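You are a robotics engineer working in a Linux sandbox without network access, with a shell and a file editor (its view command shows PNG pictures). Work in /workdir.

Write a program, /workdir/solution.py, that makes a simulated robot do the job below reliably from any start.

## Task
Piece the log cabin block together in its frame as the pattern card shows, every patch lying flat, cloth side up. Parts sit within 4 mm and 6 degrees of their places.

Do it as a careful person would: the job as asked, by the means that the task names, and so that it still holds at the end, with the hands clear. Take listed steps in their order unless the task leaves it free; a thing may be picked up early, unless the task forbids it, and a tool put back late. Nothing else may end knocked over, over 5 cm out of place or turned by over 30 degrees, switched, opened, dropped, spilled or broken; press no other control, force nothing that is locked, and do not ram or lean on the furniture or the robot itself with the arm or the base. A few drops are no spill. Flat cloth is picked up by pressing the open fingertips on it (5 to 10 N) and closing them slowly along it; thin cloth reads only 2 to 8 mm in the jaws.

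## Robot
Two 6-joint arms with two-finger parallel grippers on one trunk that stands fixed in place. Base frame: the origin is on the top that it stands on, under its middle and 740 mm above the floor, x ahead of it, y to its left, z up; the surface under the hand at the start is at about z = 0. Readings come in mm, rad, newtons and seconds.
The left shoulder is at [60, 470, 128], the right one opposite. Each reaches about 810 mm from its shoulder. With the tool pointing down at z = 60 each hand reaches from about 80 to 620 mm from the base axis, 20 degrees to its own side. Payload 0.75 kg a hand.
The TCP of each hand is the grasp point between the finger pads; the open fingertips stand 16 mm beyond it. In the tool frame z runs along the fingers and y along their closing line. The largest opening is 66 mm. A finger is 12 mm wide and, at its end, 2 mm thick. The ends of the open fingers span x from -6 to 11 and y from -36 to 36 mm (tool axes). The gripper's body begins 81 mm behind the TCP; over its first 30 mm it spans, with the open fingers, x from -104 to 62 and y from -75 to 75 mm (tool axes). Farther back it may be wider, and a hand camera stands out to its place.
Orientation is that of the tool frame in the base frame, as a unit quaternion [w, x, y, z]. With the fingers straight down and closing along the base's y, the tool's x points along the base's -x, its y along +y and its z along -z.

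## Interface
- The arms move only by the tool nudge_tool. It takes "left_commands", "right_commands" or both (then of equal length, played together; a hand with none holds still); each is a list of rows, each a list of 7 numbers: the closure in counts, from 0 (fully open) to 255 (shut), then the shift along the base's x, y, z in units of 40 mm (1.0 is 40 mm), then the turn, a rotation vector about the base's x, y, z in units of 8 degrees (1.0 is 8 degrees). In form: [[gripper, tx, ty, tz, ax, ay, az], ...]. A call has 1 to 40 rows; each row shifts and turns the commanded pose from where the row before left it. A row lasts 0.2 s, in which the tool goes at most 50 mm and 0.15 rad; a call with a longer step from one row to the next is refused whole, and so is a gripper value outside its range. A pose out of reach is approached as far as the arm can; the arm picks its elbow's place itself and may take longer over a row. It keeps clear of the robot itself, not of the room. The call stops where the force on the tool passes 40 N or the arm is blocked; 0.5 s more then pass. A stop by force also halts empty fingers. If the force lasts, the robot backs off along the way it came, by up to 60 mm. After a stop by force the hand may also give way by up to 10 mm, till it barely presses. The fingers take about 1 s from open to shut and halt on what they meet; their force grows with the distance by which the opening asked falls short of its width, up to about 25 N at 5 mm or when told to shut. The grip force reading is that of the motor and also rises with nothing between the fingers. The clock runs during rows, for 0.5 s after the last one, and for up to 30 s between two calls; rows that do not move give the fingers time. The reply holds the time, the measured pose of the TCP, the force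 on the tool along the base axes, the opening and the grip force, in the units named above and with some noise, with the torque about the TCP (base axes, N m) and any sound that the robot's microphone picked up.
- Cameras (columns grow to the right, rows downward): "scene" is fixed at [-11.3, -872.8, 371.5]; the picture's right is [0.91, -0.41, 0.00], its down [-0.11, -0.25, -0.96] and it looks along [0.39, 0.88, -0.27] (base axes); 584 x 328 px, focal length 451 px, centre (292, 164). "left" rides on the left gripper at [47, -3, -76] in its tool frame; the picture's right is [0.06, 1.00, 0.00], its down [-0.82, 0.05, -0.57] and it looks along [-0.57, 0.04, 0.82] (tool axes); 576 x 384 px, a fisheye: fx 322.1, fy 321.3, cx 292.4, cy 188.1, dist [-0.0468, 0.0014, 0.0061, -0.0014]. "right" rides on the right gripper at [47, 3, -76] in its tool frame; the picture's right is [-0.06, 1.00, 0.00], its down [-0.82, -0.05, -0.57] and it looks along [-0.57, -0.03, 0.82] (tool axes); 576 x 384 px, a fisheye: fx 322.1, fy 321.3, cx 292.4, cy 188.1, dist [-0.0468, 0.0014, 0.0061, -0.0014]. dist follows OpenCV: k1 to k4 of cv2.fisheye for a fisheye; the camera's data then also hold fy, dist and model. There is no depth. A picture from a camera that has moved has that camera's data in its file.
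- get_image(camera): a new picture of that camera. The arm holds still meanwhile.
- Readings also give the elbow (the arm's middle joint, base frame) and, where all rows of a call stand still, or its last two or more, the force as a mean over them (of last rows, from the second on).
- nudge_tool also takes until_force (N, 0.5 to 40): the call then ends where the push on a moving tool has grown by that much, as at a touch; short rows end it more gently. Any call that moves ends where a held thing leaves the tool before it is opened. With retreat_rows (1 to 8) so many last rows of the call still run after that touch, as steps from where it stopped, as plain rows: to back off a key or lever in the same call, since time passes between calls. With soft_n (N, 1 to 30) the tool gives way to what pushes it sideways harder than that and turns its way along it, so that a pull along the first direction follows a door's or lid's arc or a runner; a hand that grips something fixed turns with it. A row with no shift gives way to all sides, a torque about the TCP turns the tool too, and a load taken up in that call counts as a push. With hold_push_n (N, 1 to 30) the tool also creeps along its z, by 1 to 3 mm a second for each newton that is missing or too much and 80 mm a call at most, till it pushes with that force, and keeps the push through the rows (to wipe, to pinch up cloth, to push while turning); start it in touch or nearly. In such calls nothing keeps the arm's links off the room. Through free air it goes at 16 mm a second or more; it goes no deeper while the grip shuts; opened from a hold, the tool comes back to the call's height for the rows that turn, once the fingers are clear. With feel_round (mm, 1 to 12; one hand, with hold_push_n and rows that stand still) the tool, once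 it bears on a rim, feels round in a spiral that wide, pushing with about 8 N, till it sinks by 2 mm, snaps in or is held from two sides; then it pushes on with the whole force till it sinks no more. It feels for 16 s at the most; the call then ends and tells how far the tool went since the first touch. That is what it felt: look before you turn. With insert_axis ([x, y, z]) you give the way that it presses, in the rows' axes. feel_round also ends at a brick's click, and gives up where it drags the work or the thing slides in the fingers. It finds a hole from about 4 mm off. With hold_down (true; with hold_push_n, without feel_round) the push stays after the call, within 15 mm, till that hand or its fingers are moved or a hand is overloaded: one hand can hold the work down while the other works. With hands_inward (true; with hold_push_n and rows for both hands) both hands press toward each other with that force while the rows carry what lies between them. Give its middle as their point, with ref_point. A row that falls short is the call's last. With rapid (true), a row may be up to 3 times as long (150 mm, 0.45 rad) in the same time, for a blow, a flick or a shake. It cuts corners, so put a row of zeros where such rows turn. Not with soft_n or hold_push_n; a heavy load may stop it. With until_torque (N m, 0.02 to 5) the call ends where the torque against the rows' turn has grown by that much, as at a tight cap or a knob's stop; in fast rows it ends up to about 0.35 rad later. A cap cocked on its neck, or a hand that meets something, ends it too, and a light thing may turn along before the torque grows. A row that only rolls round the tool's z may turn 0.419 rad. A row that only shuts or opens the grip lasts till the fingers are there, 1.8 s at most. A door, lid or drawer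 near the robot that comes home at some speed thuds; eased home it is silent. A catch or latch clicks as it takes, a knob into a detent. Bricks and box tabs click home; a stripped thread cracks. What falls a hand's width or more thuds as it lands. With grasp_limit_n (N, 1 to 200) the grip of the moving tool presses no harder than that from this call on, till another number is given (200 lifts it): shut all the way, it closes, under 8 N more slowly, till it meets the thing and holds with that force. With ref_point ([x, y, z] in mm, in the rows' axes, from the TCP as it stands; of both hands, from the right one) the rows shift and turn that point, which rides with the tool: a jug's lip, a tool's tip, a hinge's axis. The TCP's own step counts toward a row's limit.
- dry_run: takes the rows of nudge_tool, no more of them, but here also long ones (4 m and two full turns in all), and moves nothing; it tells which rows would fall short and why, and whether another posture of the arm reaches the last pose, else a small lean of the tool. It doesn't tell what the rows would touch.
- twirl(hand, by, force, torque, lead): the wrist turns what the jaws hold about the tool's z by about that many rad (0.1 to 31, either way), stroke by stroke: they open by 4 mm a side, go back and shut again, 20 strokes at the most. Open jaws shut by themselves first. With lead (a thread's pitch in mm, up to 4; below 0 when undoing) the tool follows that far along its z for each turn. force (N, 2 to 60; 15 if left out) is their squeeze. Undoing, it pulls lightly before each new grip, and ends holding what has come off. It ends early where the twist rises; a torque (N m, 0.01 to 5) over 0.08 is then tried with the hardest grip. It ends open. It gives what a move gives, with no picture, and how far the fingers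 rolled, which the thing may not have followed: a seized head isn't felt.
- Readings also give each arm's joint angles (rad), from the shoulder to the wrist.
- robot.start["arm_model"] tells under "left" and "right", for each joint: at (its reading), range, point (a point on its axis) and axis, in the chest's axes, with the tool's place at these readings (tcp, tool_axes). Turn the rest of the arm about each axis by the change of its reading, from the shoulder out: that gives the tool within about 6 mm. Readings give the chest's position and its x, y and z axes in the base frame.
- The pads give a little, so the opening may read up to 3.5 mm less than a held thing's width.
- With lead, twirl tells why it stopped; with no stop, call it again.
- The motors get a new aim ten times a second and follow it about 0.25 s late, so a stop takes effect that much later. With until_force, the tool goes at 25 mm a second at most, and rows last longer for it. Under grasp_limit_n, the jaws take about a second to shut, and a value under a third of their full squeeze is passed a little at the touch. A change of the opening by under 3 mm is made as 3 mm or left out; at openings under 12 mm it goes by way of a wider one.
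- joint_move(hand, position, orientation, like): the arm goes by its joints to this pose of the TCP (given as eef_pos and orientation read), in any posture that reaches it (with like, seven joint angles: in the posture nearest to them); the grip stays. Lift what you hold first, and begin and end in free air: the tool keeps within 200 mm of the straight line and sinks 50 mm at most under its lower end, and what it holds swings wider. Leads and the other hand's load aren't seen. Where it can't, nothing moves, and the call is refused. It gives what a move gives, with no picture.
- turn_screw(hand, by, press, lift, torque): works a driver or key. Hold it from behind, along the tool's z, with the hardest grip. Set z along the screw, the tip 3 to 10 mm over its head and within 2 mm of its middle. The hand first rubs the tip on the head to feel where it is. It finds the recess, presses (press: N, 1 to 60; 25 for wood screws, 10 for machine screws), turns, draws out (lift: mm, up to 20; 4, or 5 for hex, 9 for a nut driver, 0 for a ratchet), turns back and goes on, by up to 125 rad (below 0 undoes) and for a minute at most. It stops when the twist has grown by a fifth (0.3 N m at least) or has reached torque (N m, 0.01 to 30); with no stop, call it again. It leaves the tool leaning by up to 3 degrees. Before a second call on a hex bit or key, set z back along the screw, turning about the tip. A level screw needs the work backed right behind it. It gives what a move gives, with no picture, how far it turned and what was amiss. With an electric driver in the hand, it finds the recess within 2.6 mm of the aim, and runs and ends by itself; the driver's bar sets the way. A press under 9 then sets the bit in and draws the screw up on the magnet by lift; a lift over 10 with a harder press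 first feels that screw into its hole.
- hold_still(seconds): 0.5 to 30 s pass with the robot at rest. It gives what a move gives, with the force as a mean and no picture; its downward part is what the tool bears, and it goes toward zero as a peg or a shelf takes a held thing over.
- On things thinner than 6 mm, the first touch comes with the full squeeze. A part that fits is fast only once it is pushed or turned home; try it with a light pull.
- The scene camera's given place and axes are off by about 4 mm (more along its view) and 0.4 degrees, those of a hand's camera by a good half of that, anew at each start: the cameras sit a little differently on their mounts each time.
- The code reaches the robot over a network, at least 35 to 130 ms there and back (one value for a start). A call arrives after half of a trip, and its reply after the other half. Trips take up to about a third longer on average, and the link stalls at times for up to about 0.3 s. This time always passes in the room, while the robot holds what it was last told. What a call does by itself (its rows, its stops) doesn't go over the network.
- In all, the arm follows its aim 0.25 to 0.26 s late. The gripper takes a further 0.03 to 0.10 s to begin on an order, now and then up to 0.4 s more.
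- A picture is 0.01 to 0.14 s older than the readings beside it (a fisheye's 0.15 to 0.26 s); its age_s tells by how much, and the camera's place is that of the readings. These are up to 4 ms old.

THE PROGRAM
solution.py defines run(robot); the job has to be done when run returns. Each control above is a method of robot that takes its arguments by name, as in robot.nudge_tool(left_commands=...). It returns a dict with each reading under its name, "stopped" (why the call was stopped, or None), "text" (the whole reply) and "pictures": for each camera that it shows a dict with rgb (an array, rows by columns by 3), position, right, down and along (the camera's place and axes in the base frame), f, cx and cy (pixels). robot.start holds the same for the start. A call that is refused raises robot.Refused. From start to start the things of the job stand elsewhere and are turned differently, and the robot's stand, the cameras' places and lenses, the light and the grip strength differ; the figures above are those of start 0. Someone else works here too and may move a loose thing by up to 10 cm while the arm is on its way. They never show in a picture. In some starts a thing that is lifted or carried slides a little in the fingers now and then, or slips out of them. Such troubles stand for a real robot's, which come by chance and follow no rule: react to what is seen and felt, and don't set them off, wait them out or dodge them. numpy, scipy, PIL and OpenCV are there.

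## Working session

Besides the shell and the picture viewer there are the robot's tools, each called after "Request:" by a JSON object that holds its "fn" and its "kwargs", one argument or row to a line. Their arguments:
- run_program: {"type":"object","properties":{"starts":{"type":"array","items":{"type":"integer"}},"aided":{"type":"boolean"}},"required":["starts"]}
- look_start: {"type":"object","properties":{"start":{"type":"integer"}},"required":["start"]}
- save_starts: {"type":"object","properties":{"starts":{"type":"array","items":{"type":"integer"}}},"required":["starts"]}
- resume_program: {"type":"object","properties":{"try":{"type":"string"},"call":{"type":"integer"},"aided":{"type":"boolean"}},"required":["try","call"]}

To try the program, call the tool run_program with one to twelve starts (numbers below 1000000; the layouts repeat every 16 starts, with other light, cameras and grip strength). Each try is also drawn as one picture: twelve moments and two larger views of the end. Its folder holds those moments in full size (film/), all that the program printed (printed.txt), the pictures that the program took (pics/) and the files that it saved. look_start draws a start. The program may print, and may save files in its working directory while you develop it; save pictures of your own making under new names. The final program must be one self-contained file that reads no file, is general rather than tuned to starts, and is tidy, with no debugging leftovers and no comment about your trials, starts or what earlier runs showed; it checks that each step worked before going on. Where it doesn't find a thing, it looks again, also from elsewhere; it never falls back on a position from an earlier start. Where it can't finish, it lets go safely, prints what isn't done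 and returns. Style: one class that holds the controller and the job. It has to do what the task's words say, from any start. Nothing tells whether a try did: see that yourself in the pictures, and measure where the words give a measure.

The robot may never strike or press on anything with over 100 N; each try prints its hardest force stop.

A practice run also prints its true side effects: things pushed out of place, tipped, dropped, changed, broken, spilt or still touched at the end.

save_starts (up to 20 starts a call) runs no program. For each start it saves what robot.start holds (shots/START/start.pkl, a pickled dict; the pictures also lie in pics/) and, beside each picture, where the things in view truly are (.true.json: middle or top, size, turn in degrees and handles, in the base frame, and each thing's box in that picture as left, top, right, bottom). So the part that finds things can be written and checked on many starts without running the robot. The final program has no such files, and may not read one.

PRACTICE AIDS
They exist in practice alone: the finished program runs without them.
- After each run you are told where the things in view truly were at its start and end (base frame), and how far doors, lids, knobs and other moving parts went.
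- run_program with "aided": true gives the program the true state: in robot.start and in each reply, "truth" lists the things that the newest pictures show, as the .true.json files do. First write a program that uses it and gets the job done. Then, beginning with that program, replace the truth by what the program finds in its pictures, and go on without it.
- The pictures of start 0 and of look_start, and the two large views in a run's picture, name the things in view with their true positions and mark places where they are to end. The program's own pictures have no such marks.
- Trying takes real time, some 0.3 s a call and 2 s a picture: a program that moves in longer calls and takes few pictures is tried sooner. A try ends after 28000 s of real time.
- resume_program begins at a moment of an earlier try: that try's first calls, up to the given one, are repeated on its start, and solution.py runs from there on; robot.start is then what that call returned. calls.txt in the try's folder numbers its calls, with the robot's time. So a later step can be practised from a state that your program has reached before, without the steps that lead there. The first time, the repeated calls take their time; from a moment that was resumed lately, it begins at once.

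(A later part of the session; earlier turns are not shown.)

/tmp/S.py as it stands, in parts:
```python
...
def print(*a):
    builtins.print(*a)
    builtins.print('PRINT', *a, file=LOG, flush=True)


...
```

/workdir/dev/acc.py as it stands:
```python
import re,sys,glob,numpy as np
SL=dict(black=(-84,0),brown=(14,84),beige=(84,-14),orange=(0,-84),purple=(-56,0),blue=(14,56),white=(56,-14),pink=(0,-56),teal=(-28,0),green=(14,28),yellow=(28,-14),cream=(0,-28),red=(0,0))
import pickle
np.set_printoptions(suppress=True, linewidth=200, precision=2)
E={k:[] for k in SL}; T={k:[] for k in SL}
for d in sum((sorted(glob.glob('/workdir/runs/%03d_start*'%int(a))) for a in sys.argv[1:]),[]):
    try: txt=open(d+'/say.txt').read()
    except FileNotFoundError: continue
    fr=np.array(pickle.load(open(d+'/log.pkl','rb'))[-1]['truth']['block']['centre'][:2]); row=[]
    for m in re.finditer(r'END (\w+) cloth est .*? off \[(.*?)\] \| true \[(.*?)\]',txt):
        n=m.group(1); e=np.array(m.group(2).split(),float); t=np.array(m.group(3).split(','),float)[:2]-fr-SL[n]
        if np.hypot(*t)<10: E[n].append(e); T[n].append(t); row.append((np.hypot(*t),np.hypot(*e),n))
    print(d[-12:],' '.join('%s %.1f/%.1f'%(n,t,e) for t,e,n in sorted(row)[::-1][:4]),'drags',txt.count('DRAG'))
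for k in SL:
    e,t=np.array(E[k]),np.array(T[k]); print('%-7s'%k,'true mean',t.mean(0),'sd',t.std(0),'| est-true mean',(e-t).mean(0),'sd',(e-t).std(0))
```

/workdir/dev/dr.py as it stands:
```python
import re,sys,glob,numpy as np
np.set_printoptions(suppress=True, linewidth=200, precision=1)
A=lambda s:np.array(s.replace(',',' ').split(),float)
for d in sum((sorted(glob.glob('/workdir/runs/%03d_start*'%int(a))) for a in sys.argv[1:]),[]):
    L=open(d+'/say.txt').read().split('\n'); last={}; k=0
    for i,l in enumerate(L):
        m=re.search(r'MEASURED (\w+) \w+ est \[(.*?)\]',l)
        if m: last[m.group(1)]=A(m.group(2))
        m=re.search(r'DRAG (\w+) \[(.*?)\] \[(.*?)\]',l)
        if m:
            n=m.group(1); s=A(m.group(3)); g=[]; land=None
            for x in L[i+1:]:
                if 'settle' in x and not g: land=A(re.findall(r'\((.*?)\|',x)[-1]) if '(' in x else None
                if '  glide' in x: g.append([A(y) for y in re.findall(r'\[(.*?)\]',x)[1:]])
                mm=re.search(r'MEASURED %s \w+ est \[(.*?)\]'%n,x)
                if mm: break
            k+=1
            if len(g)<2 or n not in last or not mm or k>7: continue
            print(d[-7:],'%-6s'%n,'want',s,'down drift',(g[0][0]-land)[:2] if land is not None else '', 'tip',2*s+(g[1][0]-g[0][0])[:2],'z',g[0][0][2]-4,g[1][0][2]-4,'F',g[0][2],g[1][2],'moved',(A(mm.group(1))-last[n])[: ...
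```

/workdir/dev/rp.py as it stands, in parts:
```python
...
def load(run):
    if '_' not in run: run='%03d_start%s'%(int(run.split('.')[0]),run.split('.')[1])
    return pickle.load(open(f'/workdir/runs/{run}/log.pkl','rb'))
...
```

Request:
{"fn": "run_program", "kwargs": {
  "starts": [47,45,46,42,32,33],
  "aided": true
}}

```text
start 47: the program ran to its end; ended at 904 s after 497 calls; force stops 1, the hardest at 45 N; side effects: none; picture: runs/024_start47/film.png
truly, at the start (base frame, mm): red patch square middle [447.0, 376.0, 9.0], turned -75.0 degrees; cream patch square middle [534.0, -354.0, 9.0], turned -141.0 degrees; yellow patch strip middle [534.0, 251.0, 9.0], turned -63.0 degrees; green patch strip middle [475.0, -355.0, 9.0], turned 65.0 degrees; teal patch strip middle [209.0, -366.0, 9.0], turned -86.0 degrees; pink patch strip middle [544.0, 373.0, 9.0], turned 165.0 degrees; white patch strip middle [243.0, -162.0, 9.0], turned -17.0 degrees; blue patch strip middle [158.0, 30.0, 9.0], turned -78.0 degrees; purple patch strip middle [190.0, 420.0, 9.0], turned 76.0 degrees; orange patch strip middle [380.0, -339.0, 9.0], turned 82.0 degrees; beige patch strip middle [325.0, 284.0, 9.0], turned 26.0 degrees; brown patch strip middle [314.0, -227.0, 9.0], turned -2.0 degrees; black patch strip middle [261.0, 187.0, 9.0], turned -175.0 degrees; block frame middle [360.0, 5.0, 9.0], turned -90.0 degrees; pattern card middle [686.0, 10.0, 133.0], turned -92.0 degrees
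truly, at the end (base frame, mm): red patch square middle [361.0, 7.0, 17.0], turned -88.0 degrees; cream patch square middle [360.0, -25.0, 17.0], turned -88.0 degrees; yellow patch strip middle [390.0, -8.0, 17.0], turned 89.0 degrees; green patch strip middle [374.0, 35.0, 17.0], turned 179.0 degrees; teal patch strip middle [331.0, 4.0, 17.0], turned 90.0 degrees; pink patch strip middle [359.0, -53.0, 17.0], turned 0.0 degrees; white patch strip middle [418.0, -8.0, 17.0], turned -90.0 degrees; blue patch strip middle [374.0, 63.0, 17.0], turned 0.0 degrees; purple patch strip middle [302.0, 6.0, 17.0], turned 90.0 degrees; orange patch strip middle [360.0, -80.0, 17.0], turned 0.0 degrees; beige patch strip middle [446.0, -8.0, 17.0], turned 90.0 degrees; brown patch strip middle [374.0, 90.0, 17.0], turned -180.0 degrees; black patch strip middle [275.0, 6.0, 17.0], turned 90.0 degrees
the orange patch is not where it was
the left arm stopped in row 3 (left hand): the force on the tool passed its limit at 45 N (the readings are from after the stop); the commanded pose is now the measured one
the red patch is not seen in the fingers
The block is pieced together.

start 45: the program ran to its end; ended at 1112 s after 585 calls; force stops 0; side effects: none; picture: runs/024_start45/film.png
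truly, at the start (base frame, mm): red patch square middle [494.0, 415.0, 9.0], turned 77.0 degrees; cream patch square middle [478.0, -344.0, 9.0], turned -155.0 degrees; yellow patch strip middle [635.0, 363.0, 9.0], turned -143.0 degrees; green patch strip middle [589.0, -212.0, 9.0], turned -90.0 degrees; teal patch strip middle [484.0, -221.0, 9.0], turned 16.0 degrees; pink patch strip middle [339.0, 426.0, 9.0], turned -17.0 degrees; white patch strip middle [426.0, -144.0, 9.0], turned 177.0 degrees; blue patch strip middle [225.0, 471.0, 9.0], turned -106.0 degrees; purple patch strip middle [436.0, 292.0, 9.0], turned 44.0 degrees; orange patch strip middle [284.0, -323.0, 9.0], turned -29.0 degrees; beige patch strip middle [262.0, 309.0, 9.0], turned -145.0 degrees; brown patch strip middle [155.0, -150.0, 9.0], turned 177.0 degrees; black patch strip middle [240.0, 172.0, 9.0], turned 172.0 degrees; block frame middle [360.0, 5.0, 9.0], turned -90.0 degrees; pattern card middle [612.0, 80.0, 133.0], turned -89.0 degrees
truly, at the end (base frame, mm): red patch square middle [361.0, 5.0, 17.0], turned -90.0 degrees; cream patch square middle [360.0, -25.0, 17.0], turned -90.0 degrees; yellow patch strip middle [390.0, -9.0, 17.0], turned -90.0 degrees; green patch strip middle [374.0, 36.0, 17.0], turned 180.0 degrees; teal patch strip middle [330.0, 5.0, 17.0], turned 90.0 degrees; pink patch strip middle [361.0, -53.0, 17.0], turned -180.0 degrees; white patch strip middle [417.0, -8.0, 17.0], turned 90.0 degrees; blue patch strip middle [374.0, 63.0, 17.0], turned 0.0 degrees; purple patch strip middle [303.0, 6.0, 17.0], turned -90.0 degrees; orange patch strip middle [360.0, -80.0, 17.0], turned 0.0 degrees; beige patch strip middle [445.0, -8.0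, 17.0], turned -90.0 degrees; brown patch strip middle [373.0, 91.0, 17.0], turned 0.0 degrees; black patch strip middle [275.0, 5.0, 17.0], turned 90.0 degrees
the white patch is not where it was
The block is pieced together.

start 46: the program ran to its end; ended at 812 s after 448 calls; force stops 0; side effects: none; picture: runs/024_start46/film.png
truly, at the start (base frame, mm): red patch square middle [319.0, 252.0, 9.0], turned 90.0 degrees; cream patch square middle [414.0, -275.0, 9.0], turned -62.0 degrees; yellow patch strip middle [405.0, 419.0, 9.0], turned -98.0 degrees; green patch strip middle [418.0, -195.0, 9.0], turned 60.0 degrees; teal patch strip middle [247.0, -408.0, 9.0], turned -165.0 degrees; pink patch strip middle [465.0, 179.0, 9.0], turned -156.0 degrees; white patch strip middle [189.0, 22.0, 9.0], turned -70.0 degrees; blue patch strip middle [277.0, 451.0, 9.0], turned -155.0 degrees; purple patch strip middle [481.0, 317.0, 9.0], turned -173.0 degrees; orange patch strip middle [518.0, -411.0, 9.0], turned 177.0 degrees; beige patch strip middle [196.0, 293.0, 9.0], turned -45.0 degrees; brown patch strip middle [146.0, -148.0, 9.0], turned -30.0 degrees; black patch strip middle [229.0, 173.0, 9.0], turned -2.0 degrees; block frame middle [360.0, 5.0, 9.0], turned -90.0 degrees; pattern card middle [663.0, 18.0, 133.0], turned -89.0 degrees
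truly, at the end (base frame, mm): red patch square middle [361.0, 6.0, 17.0], turned 0.0 degrees; cream patch square middle [361.0, -24.0, 17.0], turned 0.0 degrees; yellow patch strip middle [391.0, -10.0, 17.0], turned -90.0 degrees; green patch strip middle [373.0, 35.0, 17.0], turned -179.0 degrees; teal patch strip middle [331.0, 6.0, 17.0], turned -90.0 degrees; pink patch strip middle [361.0, -53.0, 17.0], turned -180.0 degrees; white patch strip middle [418.0, -9.0, 17.0], turned 90.0 degrees; blue patch strip middle [374.0, 63.0, 17.0], turned -180.0 degrees; purple patch strip middle [303.0, 5.0, 17.0], turned 90.0 degrees; orange patch strip middle [361.0, -81.0, 17.0], turned -180.0 degrees; beige patch strip middle [446.0, -10.0, 17.0], turned 90.0 degrees; brown patch strip middle [373.0, 90.0, 17.0], turned 0.0 degrees; black patch strip middle [276.0, 5.0, 17.0], turned -90.0 degrees
the orange patch is not where it was
The block is pieced together.

start 42: the program ran to its end; ended at 889 s after 498 calls; force stops 0; side effects: none; picture: runs/024_start42/film.png
truly, at the start (base frame, mm): red patch square middle [136.0, 260.0, 9.0], turned -38.0 degrees; cream patch square middle [396.0, -290.0, 9.0], turned 103.0 degrees; yellow patch strip middle [248.0, 275.0, 9.0], turned 155.0 degrees; green patch strip middle [325.0, -409.0, 9.0], turned -14.0 degrees; teal patch strip middle [462.0, -322.0, 9.0], turned 81.0 degrees; pink patch strip middle [334.0, 494.0, 9.0], turned -166.0 degrees; white patch strip middle [330.0, -190.0, 9.0], turned -4.0 degrees; blue patch strip middle [412.0, 202.0, 9.0], turned 46.0 degrees; purple patch strip middle [217.0, 400.0, 9.0], turned -40.0 degrees; orange patch strip middle [230.0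, -306.0, 9.0], turned 0.0 degrees; beige patch strip middle [383.0, 328.0, 9.0], turned 175.0 degrees; brown patch strip middle [253.0, -245.0, 9.0], turned 0.0 degrees; black patch strip middle [199.0, 188.0, 9.0], turned 177.0 degrees; block frame middle [310.0, 5.0, 9.0], turned -90.0 degrees; pattern card middle [621.0, -24.0, 133.0], turned -85.0 degrees
truly, at the end (base frame, mm): red patch square middle [310.0, 5.0, 17.0], turned -90.0 degrees; cream patch square middle [309.0, -26.0, 17.0], turned 180.0 degrees; yellow patch strip middle [339.0, -10.0, 17.0], turned 90.0 degrees; green patch strip middle [324.0, 33.0, 17.0], turned -180.0 degrees; teal patch strip middle [280.0, 4.0, 17.0], turned 90.0 degrees; pink patch strip middle [311.0, -54.0, 17.0], turned 1.0 degrees; white patch strip middle [367.0, -9.0, 17.0], turned 90.0 degrees; blue patch strip middle [324.0, 62.0, 17.0], turned 0.0 degrees; purple patch strip middle [252.0, 4.0, 17.0], turned -90.0 degrees; orange patch strip middle [309.0, -81.0, 17.0], turned 0.0 degrees; beige patch strip middle [395.0, -11.0, 17.0], turned -90.0 degrees; brown patch strip middle [322.0, 89.0, 17.0], turned 180.0 degrees; black patch strip middle [225.0, 5.0, 17.0], turned 90.0 degrees
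the purple patch is not where it should be
The block is pieced together.

start 32: the program ran to its end; ended at 1321 s after 639 calls; force stops 0; side effects: none; picture: runs/024_start32/film.png
truly, at the start (base frame, mm): red patch square middle [516.0, -73.0, 9.0], turned -160.0 degrees; cream patch square middle [390.0, -148.0, 9.0], turned 84.0 degrees; yellow patch strip middle [220.0, 389.0, 9.0], turned 78.0 degrees; green patch strip middle [499.0, -381.0, 9.0], turned -113.0 degrees; teal patch strip middle [531.0, -273.0, 9.0], turned -98.0 degrees; pink patch strip middle [525.0, 365.0, 9.0], turned -39.0 degrees; white patch strip middle [439.0, -254.0, 9.0], turned 38.0 degrees; blue patch strip middle [372.0, 520.0, 9.0], turned -153.0 degrees; purple patch strip middle [531.0, 208.0, 9.0], turned 91.0 degrees; orange patch strip middle [256.0, -180.0, 9.0], turned -30.0 degrees; beige patch strip middle [363.0, 319.0, 9.0], turned -30.0 degrees; brown patch strip middle [269.0, -359.0, 9.0], turned 177.0 degrees; black patch strip middle [261.0, 176.0, 9.0], turned 2.0 degrees; block frame middle [360.0, 5.0, 9.0], turned -90.0 degrees; pattern card middle [676.0, 16.0, 133.0], turned -90.0 degrees
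truly, at the end (base frame, mm): red patch square middle [361.0, 4.0, 17.0], turned -90.0 degrees; cream patch square middle [361.0, -25.0, 17.0], turned 90.0 degrees; yellow patch strip middle [391.0, -9.0, 17.0], turned -90.0 degrees; green patch strip middle [373.0, 34.0, 17.0], turned 0.0 degrees; teal patch strip middle [332.0, 5.0, 17.0], turned -90.0 degrees; pink patch strip middle [361.0, -52.0, 17.0], turned 0.0 degrees; white patch strip middle [418.0, -8.0, 17.0], turned -90.0 degrees; blue patch strip middle [375.0, 64.0, 17.0], turned 180.0 degrees; purple patch strip middle [303.0, 5.0, 17.0], turned 90.0 degrees; orange patch strip middle [362.0, -79.0, 17.0], turned 0.0 degrees; beige patch strip middle [446.0, -8.0, 17.0], turned 90.0 degrees; brown patch strip middle [374.0, 91.0, 17.0], turned 0.0 degrees; black patch strip middle [276.0, 5.0, 17.0], turned -90.0 degrees
the brown patch slipped out of the fingers
the brown patch slipped out of the fingers
the brown patch slipped out of the fingers
the brown patch is not where it was
The block is pieced together.

start 33: the program ran to its end; ended at 952 s after 518 calls; force stops 0; side effects: none; picture: runs/024_start33/film.png
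truly, at the start (base frame, mm): red patch square middle [397.0, 136.0, 9.0], turned -163.0 degrees; cream patch square middle [248.0, -490.0, 9.0], turned 178.0 degrees; yellow patch strip middle [477.0, 89.0, 9.0], turned -42.0 degrees; green patch strip middle [329.0, -507.0, 9.0], turned -2.0 degrees; teal patch strip middle [449.0, -271.0, 9.0], turned 76.0 degrees; pink patch strip middle [384.0, 367.0, 9.0], turned 5.0 degrees; white patch strip middle [298.0, -247.0, 9.0], turned -3.0 degrees; blue patch strip middle [240.0, 196.0, 9.0], turned 133.0 degrees; purple patch strip middle [213.0, 335.0, 9.0], turned -29.0 degrees; orange patch strip middle [511.0, -489.0, 9.0], turned -105.0 degrees; beige patch strip middle [430.0, 248.0, 9.0], turned -14.0 degrees; brown patch strip middle [276.0, -348.0, 9.0], turned -14.0 degrees; black patch strip middle [261.0, 63.0, 9.0], turned -3.0 degrees; block frame middle [360.0, -95.0, 9.0], turned -90.0 degrees; peg board middle [335.0, 830.0, 12.0], turned -90.0 degrees
truly, at the end (base frame, mm): red patch square middle [359.0, -95.0, 17.0], turned -1.0 degrees; cream patch square middle [360.0, -124.0, 17.0], turned -90.0 degrees; yellow patch strip middle [390.0, -108.0, 17.0], turned -90.0 degrees; green patch strip middle [375.0, -64.0, 17.0], turned 0.0 degrees; teal patch strip middle [331.0, -95.0, 17.0], turned 90.0 degrees; pink patch strip middle [360.0, -152.0, 17.0], turned 180.0 degrees; white patch strip middle [419.0, -108.0, 17.0], turned 90.0 degrees; blue patch strip middle [375.0, -36.0, 17.0], turned 0.0 degrees; purple patch strip middle [303.0, -94.0, 17.0], turned 91.0 degrees; orange patch strip middle [360.0, -179.0, 17.0], turned 180.0 degrees; beige patch strip middle [446.0, -108.0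, 17.0], turned -90.0 degrees; brown patch strip middle [374.0, -9.0, 17.0], turned -180.0 degrees; black patch strip middle [275.0, -95.0, 17.0], turned -90.0 degrees; peg board middle [335.0, 830.0, 12.0], turned -90.0 degrees
the purple patch is not where it was
The block is pieced together.
```

```bash
cd /workdir/dev; python3 acc.py 24 | head -6; python3 dr.py 24 | sed -E 's/ +/ /g; s/([0-9]\.[0-9])[0-9]+/\1/g; s/down drift.*moved/moved/'
```

```text
/024_start32 cream 3.0/2.6 yellow 2.2/2.6 purple 2.2/2.0 blue 2.0/2.2 drags 0
/024_start33 black 2.2/1.9 cream 2.2/1.8 red 2.2/1.7 teal 2.2/1.4 drags 1
/024_start42 brown 2.2/2.0 pink 2.2/1.9 cream 2.2/1.6 purple 2.0/2.2 drags 2
/024_start45 green 3.0/2.0 pink 2.2/2.1 brown 2.2/1.0 cream 2.0/2.4 drags 9
/024_start46 green 2.8/2.1 yellow 2.2/2.7 teal 2.2/1.9 blue 2.2/1.7 drags 1
/024_start47 purple 2.2/2.2 pink 2.2/2.0 white 2.2/1.6 yellow 2.2/1.5 drags 2
start33 brown want [0.4 0.7] moved [0.1 0.1]
start42 pink want [-0.6 -1.9] moved [ 0.1 -0.3]
start42 pink want [-0.6 -1.6] moved [ 0.1 -0.4]
start45 brown want [1.2 1. ] moved [0.5 1. ]
start45 yellow want [-13. 7.5] moved [-4.2 2.5]
start45 yellow want [-13. 7.5] moved [-4.1 2.3]
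start45 yellow want [-13. 7.5] moved [-3.3 2.1]
start45 yellow want [-7.5 13. ] moved [-1.8 2.9]
start45 yellow want [-13. 7.5] moved [-3.6 2.7]
start45 yellow want [-13. 7.5] moved [-4.9 2.9]
start46 beige want [ 1.5 -1.1] moved [ 1.6 -2.6]
start47 purple want [13. -7.5] moved [15.4 -7.6]
```

```bash
cd /workdir; n=$(grep -n "STOP" runs/024_start47/say.txt | head -1 | cut -d: -f1); sed -n "$((n-16)),$((n+22))p" runs/024_start47/say.txt | sed -E 's/ +/ /g' | cut -c1-200; echo; n=$(grep -n "DRAG yellow" runs/024_start45/say.txt | head -1 | cut -d: -f1); sed -n "$((n)),$((n+10))p" runs/024_start45/say.txt | sed -E 's/ +/ /g' | cut -c1-200;  n=$(grep -n "DRAG pink" runs/024_start42/say.txt | head -1 | cut -d: -f1); sed -n "$((n-1)),$((n+10))p" runs/024_start42/say.txt | sed -E 's/ +/ /g' | cut -c1-200; python3 -c "
import pickle
for s in (42,47,32): print(pickle.load(open(f'/workdir/runs/024_start{s}/log.pkl','rb'))[-1]['truth']['block'])"
```

```text
[410 #204] settle True (0.6 -0.2 -0.5|-0)
[411 #205] glide [ 0.8 -0.9 -0.3] [ 1. -1. -1.] [-2.2, -4.0, -1.0]
[412 #206] glide [-1.9 0.2 -0.6] [1. 5. 3.] [-6.4, -5.2, -0.1]
[413 #207] glide [-0.2 0.3 0.2] [3. 0. 2.] [1.3, 4.9, -0.3]
[414 #208] settle True (0.2 0.5 1.1|0)
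[417 #212] match r dcam [-0.2 -0.1 -0.1] [ 1. 1. -2.] sh84 bei:889- bro:8--- fra:8868 ora:98-8
[424 #213] travel r [ 411. -122. 164.] err [ 1.6 -0.3 1.3] [ 2. -11. -4.]
[424 #214] match r dcam [-1.2 0.3 -0.5] [-1. 0. -0.] sh81 bei:999- bla:8797 blu:6967 bro:9-8- fra:8478 ora:8998 tea:2--3 whi:-98-
[424 #214] MEASURED orange cloth est [360.6 -76.6 17.1] yaw 0.0 tilt 0.0 off [-0.6 -0.8] | true [360.0, -79.0, 17.0] 0.0 tilt 0 err [0.6 2.4 0.1]
[424 #214] ==== purple no plan
[424 #214] DRAG purple [188.85 424. 18.1 ] [12.99 -7.5 ]
[432 #215] travel r [ 302. -470. 259.] err [1.7 0.1 1. ] [1. 4. 7.]
[436 #217] travel l [183. 386. 68.] err [1.2 1.3 0.3] [-1. 3. 3.]
[436 #218] match l dcam [-0.1 0.1 -0.3] [-0. 0. -0.] sh75 pur:8799
[438 #219] settle True (-1.2 -1.4 0.4|1)
[439 #220] glide [-0.3 -1.4 3.4] [-0. -4. -0.] [-5.3, 2.1, 24.1]
STOP stopped in row 3 (left hand): the force on the tool passed its limit at 45 N (the readings are from after the stop); the commanded pose is now the measured one
PRINT the left arm stopped in row 3 (left hand): the force on the tool passed its limit at 45 N (the readings are from after the stop); the commanded pose is now the measured one
[442 #223] match l dcam [-0.1 0.1 -0. ] [0. 0. 0.] sh71 pur:8689
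[449 #224] travel l [213. 355. 158.] err [ 1.4 -0.7 1.4] [ 7. -1. -2.]
[449 #225] match l dcam [-0.4 0.1 0.3] [ 0. -1. -1.] sh79 pin:---8 pur:7938 red:9889
[449 #225] MEASURED purple cloth est [198.4 417.5 9. ] yaw 75.5 tilt 0.1 | true [200.0, 414.0, 9.0] 76.0 tilt 0 err [-1.6 3.5 0. ]
[449 #225] ==== purple no plan
[449 #225] DRAG purple [198.34 417.48 18.01] [12.99 -7.5 ]
[459 #227] travel l [201. 416. 69.] err [0.3 0.3 1. ] [ 1. -4. 2.]
[459 #228] match l dcam [-0.3 -0.2 -0.4] [-0. 0. -1.] sh72 pur:8699
[461 #229] settle True (-0.2 -0.6 0.2|-0)
[462 #230] glide [1.5 0.1 3.2] [-0. -3. 1.] [-5.3, 1.6, 27.6]
[463 #231] glide [-3. 2.9 4. ] [2. 4. 3.] [-12.7, 7.8, 36.5]
[464 #232] glide [-2.7 4.1 3.8] [4. 3. 4.] [-14.4, 8.9, 36.5]
[465 #233] glide [-1.3 4.5 4. ] [5. 4. 4.] [-14.7, 8.5, 34.3]
[466 #234] glide [-0.7 0.8 -2.4] [-2. 3. -2.] [0.0, -0.6, -1.8]
[468 #236] match l dcam [-0. -0. 0.] [ 0. 0. -0.] sh71 pur:8698
[474 #237] travel l [229. 345. 154.] err [ 0.8 -1.3 0.2] [ 2. -1. -1.]
[474 #238] match l dcam [-0.2 -0. 0.4] [ 0. -1. -1.] sh76 pin:-8-8 pur:7839 red:8979
[474 #238] MEASURED purple cloth est [213.8 409.9 9. ] yaw 76.1 tilt 0.0 | true [215.0, 407.0, 9.0] 76.0 tilt 0 err [-1.2 2.9 0. ]
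[474 #238] ==== purple left cost 4.6 lay lean -10 [ 6.67 0. 16.11] 35.0 [305. 8. 17.] 1.4s
[478 #239] travel l [195. 352. 135.] err [-0.4 -0.7 -0. ] [-1. -2. -2.]
[478 #240] match l dcam [-0. 0. -0.1] [-0. 0. 0.] sh83 pur:8868

[733 #395] DRAG yellow [638.69 360.09 17.98] [-12.99 7.5 ]
[739 #396] travel r [ 301. -471. 259.] err [ 1.3 -0.7 0.8] [-1. -9. -4.]
[746 #398] travel l [639. 366. 67.] err [ 1.5 -0.5 1. ] [-2. -8. 3.]
[746 #399] match l dcam [-0.4 0.3 0. ] [0. 0. 0.] sh82 yel:8-8-
[748 #400] settle True (0.3 -0.3 0.6|-0)
[749 #401] glide [ 1.7 -0.1 5.5] [-4. -7. 3.] [1.0, 0.3, 10.0]
[750 #402] glide [ 2. -2.2 6.2] [ 2. -9. -3.] [6.0, -0.1, 1.3]
[751 #403] glide [ 1.9 -2.4 6.5] [-0. -9. 1.] [6.2, -0.4, 2.1]
[752 #404] glide [1.1 1. 1.1] [ 6. 3. -0.] [0.0, -0.1, -1.6]
[754 #406] match l dcam [-0.2 0.1 -0. ] [ 0. 0. -0.] sh82 yel:8-88
[762 #407] travel l [623. 413. 107.] err [-1. -0.9 0.6] [-10. -3. 1.]
[640 #345] MEASURED pink cloth est [306.7 -51.3 17.2] yaw -179.8 tilt 0.0 off [0.6 0.1] | true [310.0, -52.0, 17.0] 0.0 tilt 0 err [-3.3 0.7 0.2]
[640 #345] DRAG pink [306.73 -51.26 26.19] [-0.6 -1.87]
[644 #347] travel l [309. -52. 78.] err [ 1.3 -0.5 0.7] [-4. -2. 4.]
[644 #348] match l dcam [0. 0. 0.] [ 0. 0. -1.] sh85 bei:98-- bla:88-8 blu:9--8 fra:76-8 ora:999- pin:7999 pur:699- whi:88-9
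[645 #349] settle True (0.2 -1.2 0.2|-3)
[646 #350] glide [ 0.1 -1.9 4.6] [-7. -2. -2.] [0.3, 0.1, 5.6]
[647 #351] glide [ 1.4 -0.3 8.5] [-8. -5. 1.] [-2.8, 6.6, 10.6]
[648 #352] glide [ 0.6 -1.2 2.4] [-1. -0. 1.] [0.3, -1.2, -2.3]
[650 #354] match l dcam [ 0. 0.3 -0.1] [ 0. 0. -0.] sh85 bei:98-- bla:86-8 blu:---8 fra:77-8 ora:999- pin:7989 pur:799- whi:98-9
[656 #355] travel l [319. 1. 135.] err [ 0.4 -0.8 1.9] [-10. -1. 2.]
[656 #356] match l dcam [ 0.1 1.2 -0.4] [2. 1. 0.] sh79 bei:9899 bla:88-8 blu:5898 bro:5--- fra:86-8 ora:9899 pin:8999 pur:699- whi:9699
[656 #356] MEASURED pink cloth est [306.8 -51.6 17.2] yaw -179.8 tilt 0.0 off [ 0.6 -0.3] | true [311.0, -52.0, 17.0] 0.0 tilt 0 err [-4.2 0.4 0.2]
{'name': 'block frame', 'centre': [310.0, 4.0, 9.0], 'size': [234.0, 234.0, 18.0], 'yaw': -90.0, 'tilt': 0, 'foot_top_z': [0.0, 18.0]}
{'name': 'block frame', 'centre': [360.0, 5.0, 9.0], 'size': [234.0, 234.0, 18.0], 'yaw': -90.0, 'tilt': 0, 'foot_top_z': [0.0, 18.0]}
{'name': 'block frame', 'centre': [361.0, 6.0, 9.0], 'size': [234.0, 234.0, 18.0], 'yaw': -90.0, 'tilt': 0, 'foot_top_z': [0.0, 18.0]}
```

```bash
cd /workdir && cp -r src src_v13 && ls src dev && wc -l src/*.py && cat src/build.sh
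```

```text
dev:
acc.py
c2.py
cams0.pkl
cams1.pkl
cams5.pkl
cams9.pkl
camsb0.pkl
camsb1.pkl
camsb5.pkl
camsb9.pkl
common.py
dr.py
e1.py
e2.py
e3.py
e4.py
ed.py
eng.py
fake.py
key.sh
kin.py
log.pkl
mont.py
rp.py
rq.py
say.txt
st15.pkl
sweep.sh
t1.py
t10.py
t11.py
t12.py
t13.py
t14.py
t15.py
t16.py
t17.py
t18.py
t19.py
t2.pkl
t2.py
t20.py
t3.py
t4.py
t5.py
t6.py
t7.py
t8.py
t9.py
u1.py
u2.py
u3.py
u4.py
u5.py
v0.py
w1.py
w2.py
w3.py
w4.py
w5.py
w6.py
w7.py
w8.py
w9.py
y1.py
y2.py
y3.py
y4.py
y5.py
y6.py
z1.py
z2.py
z3.py
z4.py
z5.py
z6.py
z7.py
z8.py

src:
a_head.py
b_arm.py
build.sh
c_see.py
d_find.py
e_job.py
f_main.py
x_dev1.py
x_run1.py
x_run2.py
x_run3.py
x_run4.py
x_run5.py
x_run6.py
x_run7.py
   414 src/a_head.py
   239 src/b_arm.py
   264 src/c_see.py
   310 src/d_find.py
   359 src/e_job.py
    93 src/f_main.py
   183 src/x_dev1.py
    59 src/x_run1.py
    10 src/x_run2.py
    40 src/x_run3.py
    20 src/x_run4.py
    28 src/x_run5.py
    39 src/x_run6.py
    25 src/x_run7.py
  2083 total
#!/bin/sh
cd /workdir/src; cat a_head.py b_arm.py c_see.py d_find.py e_job.py f_main.py "$@" > ../solution.py
```

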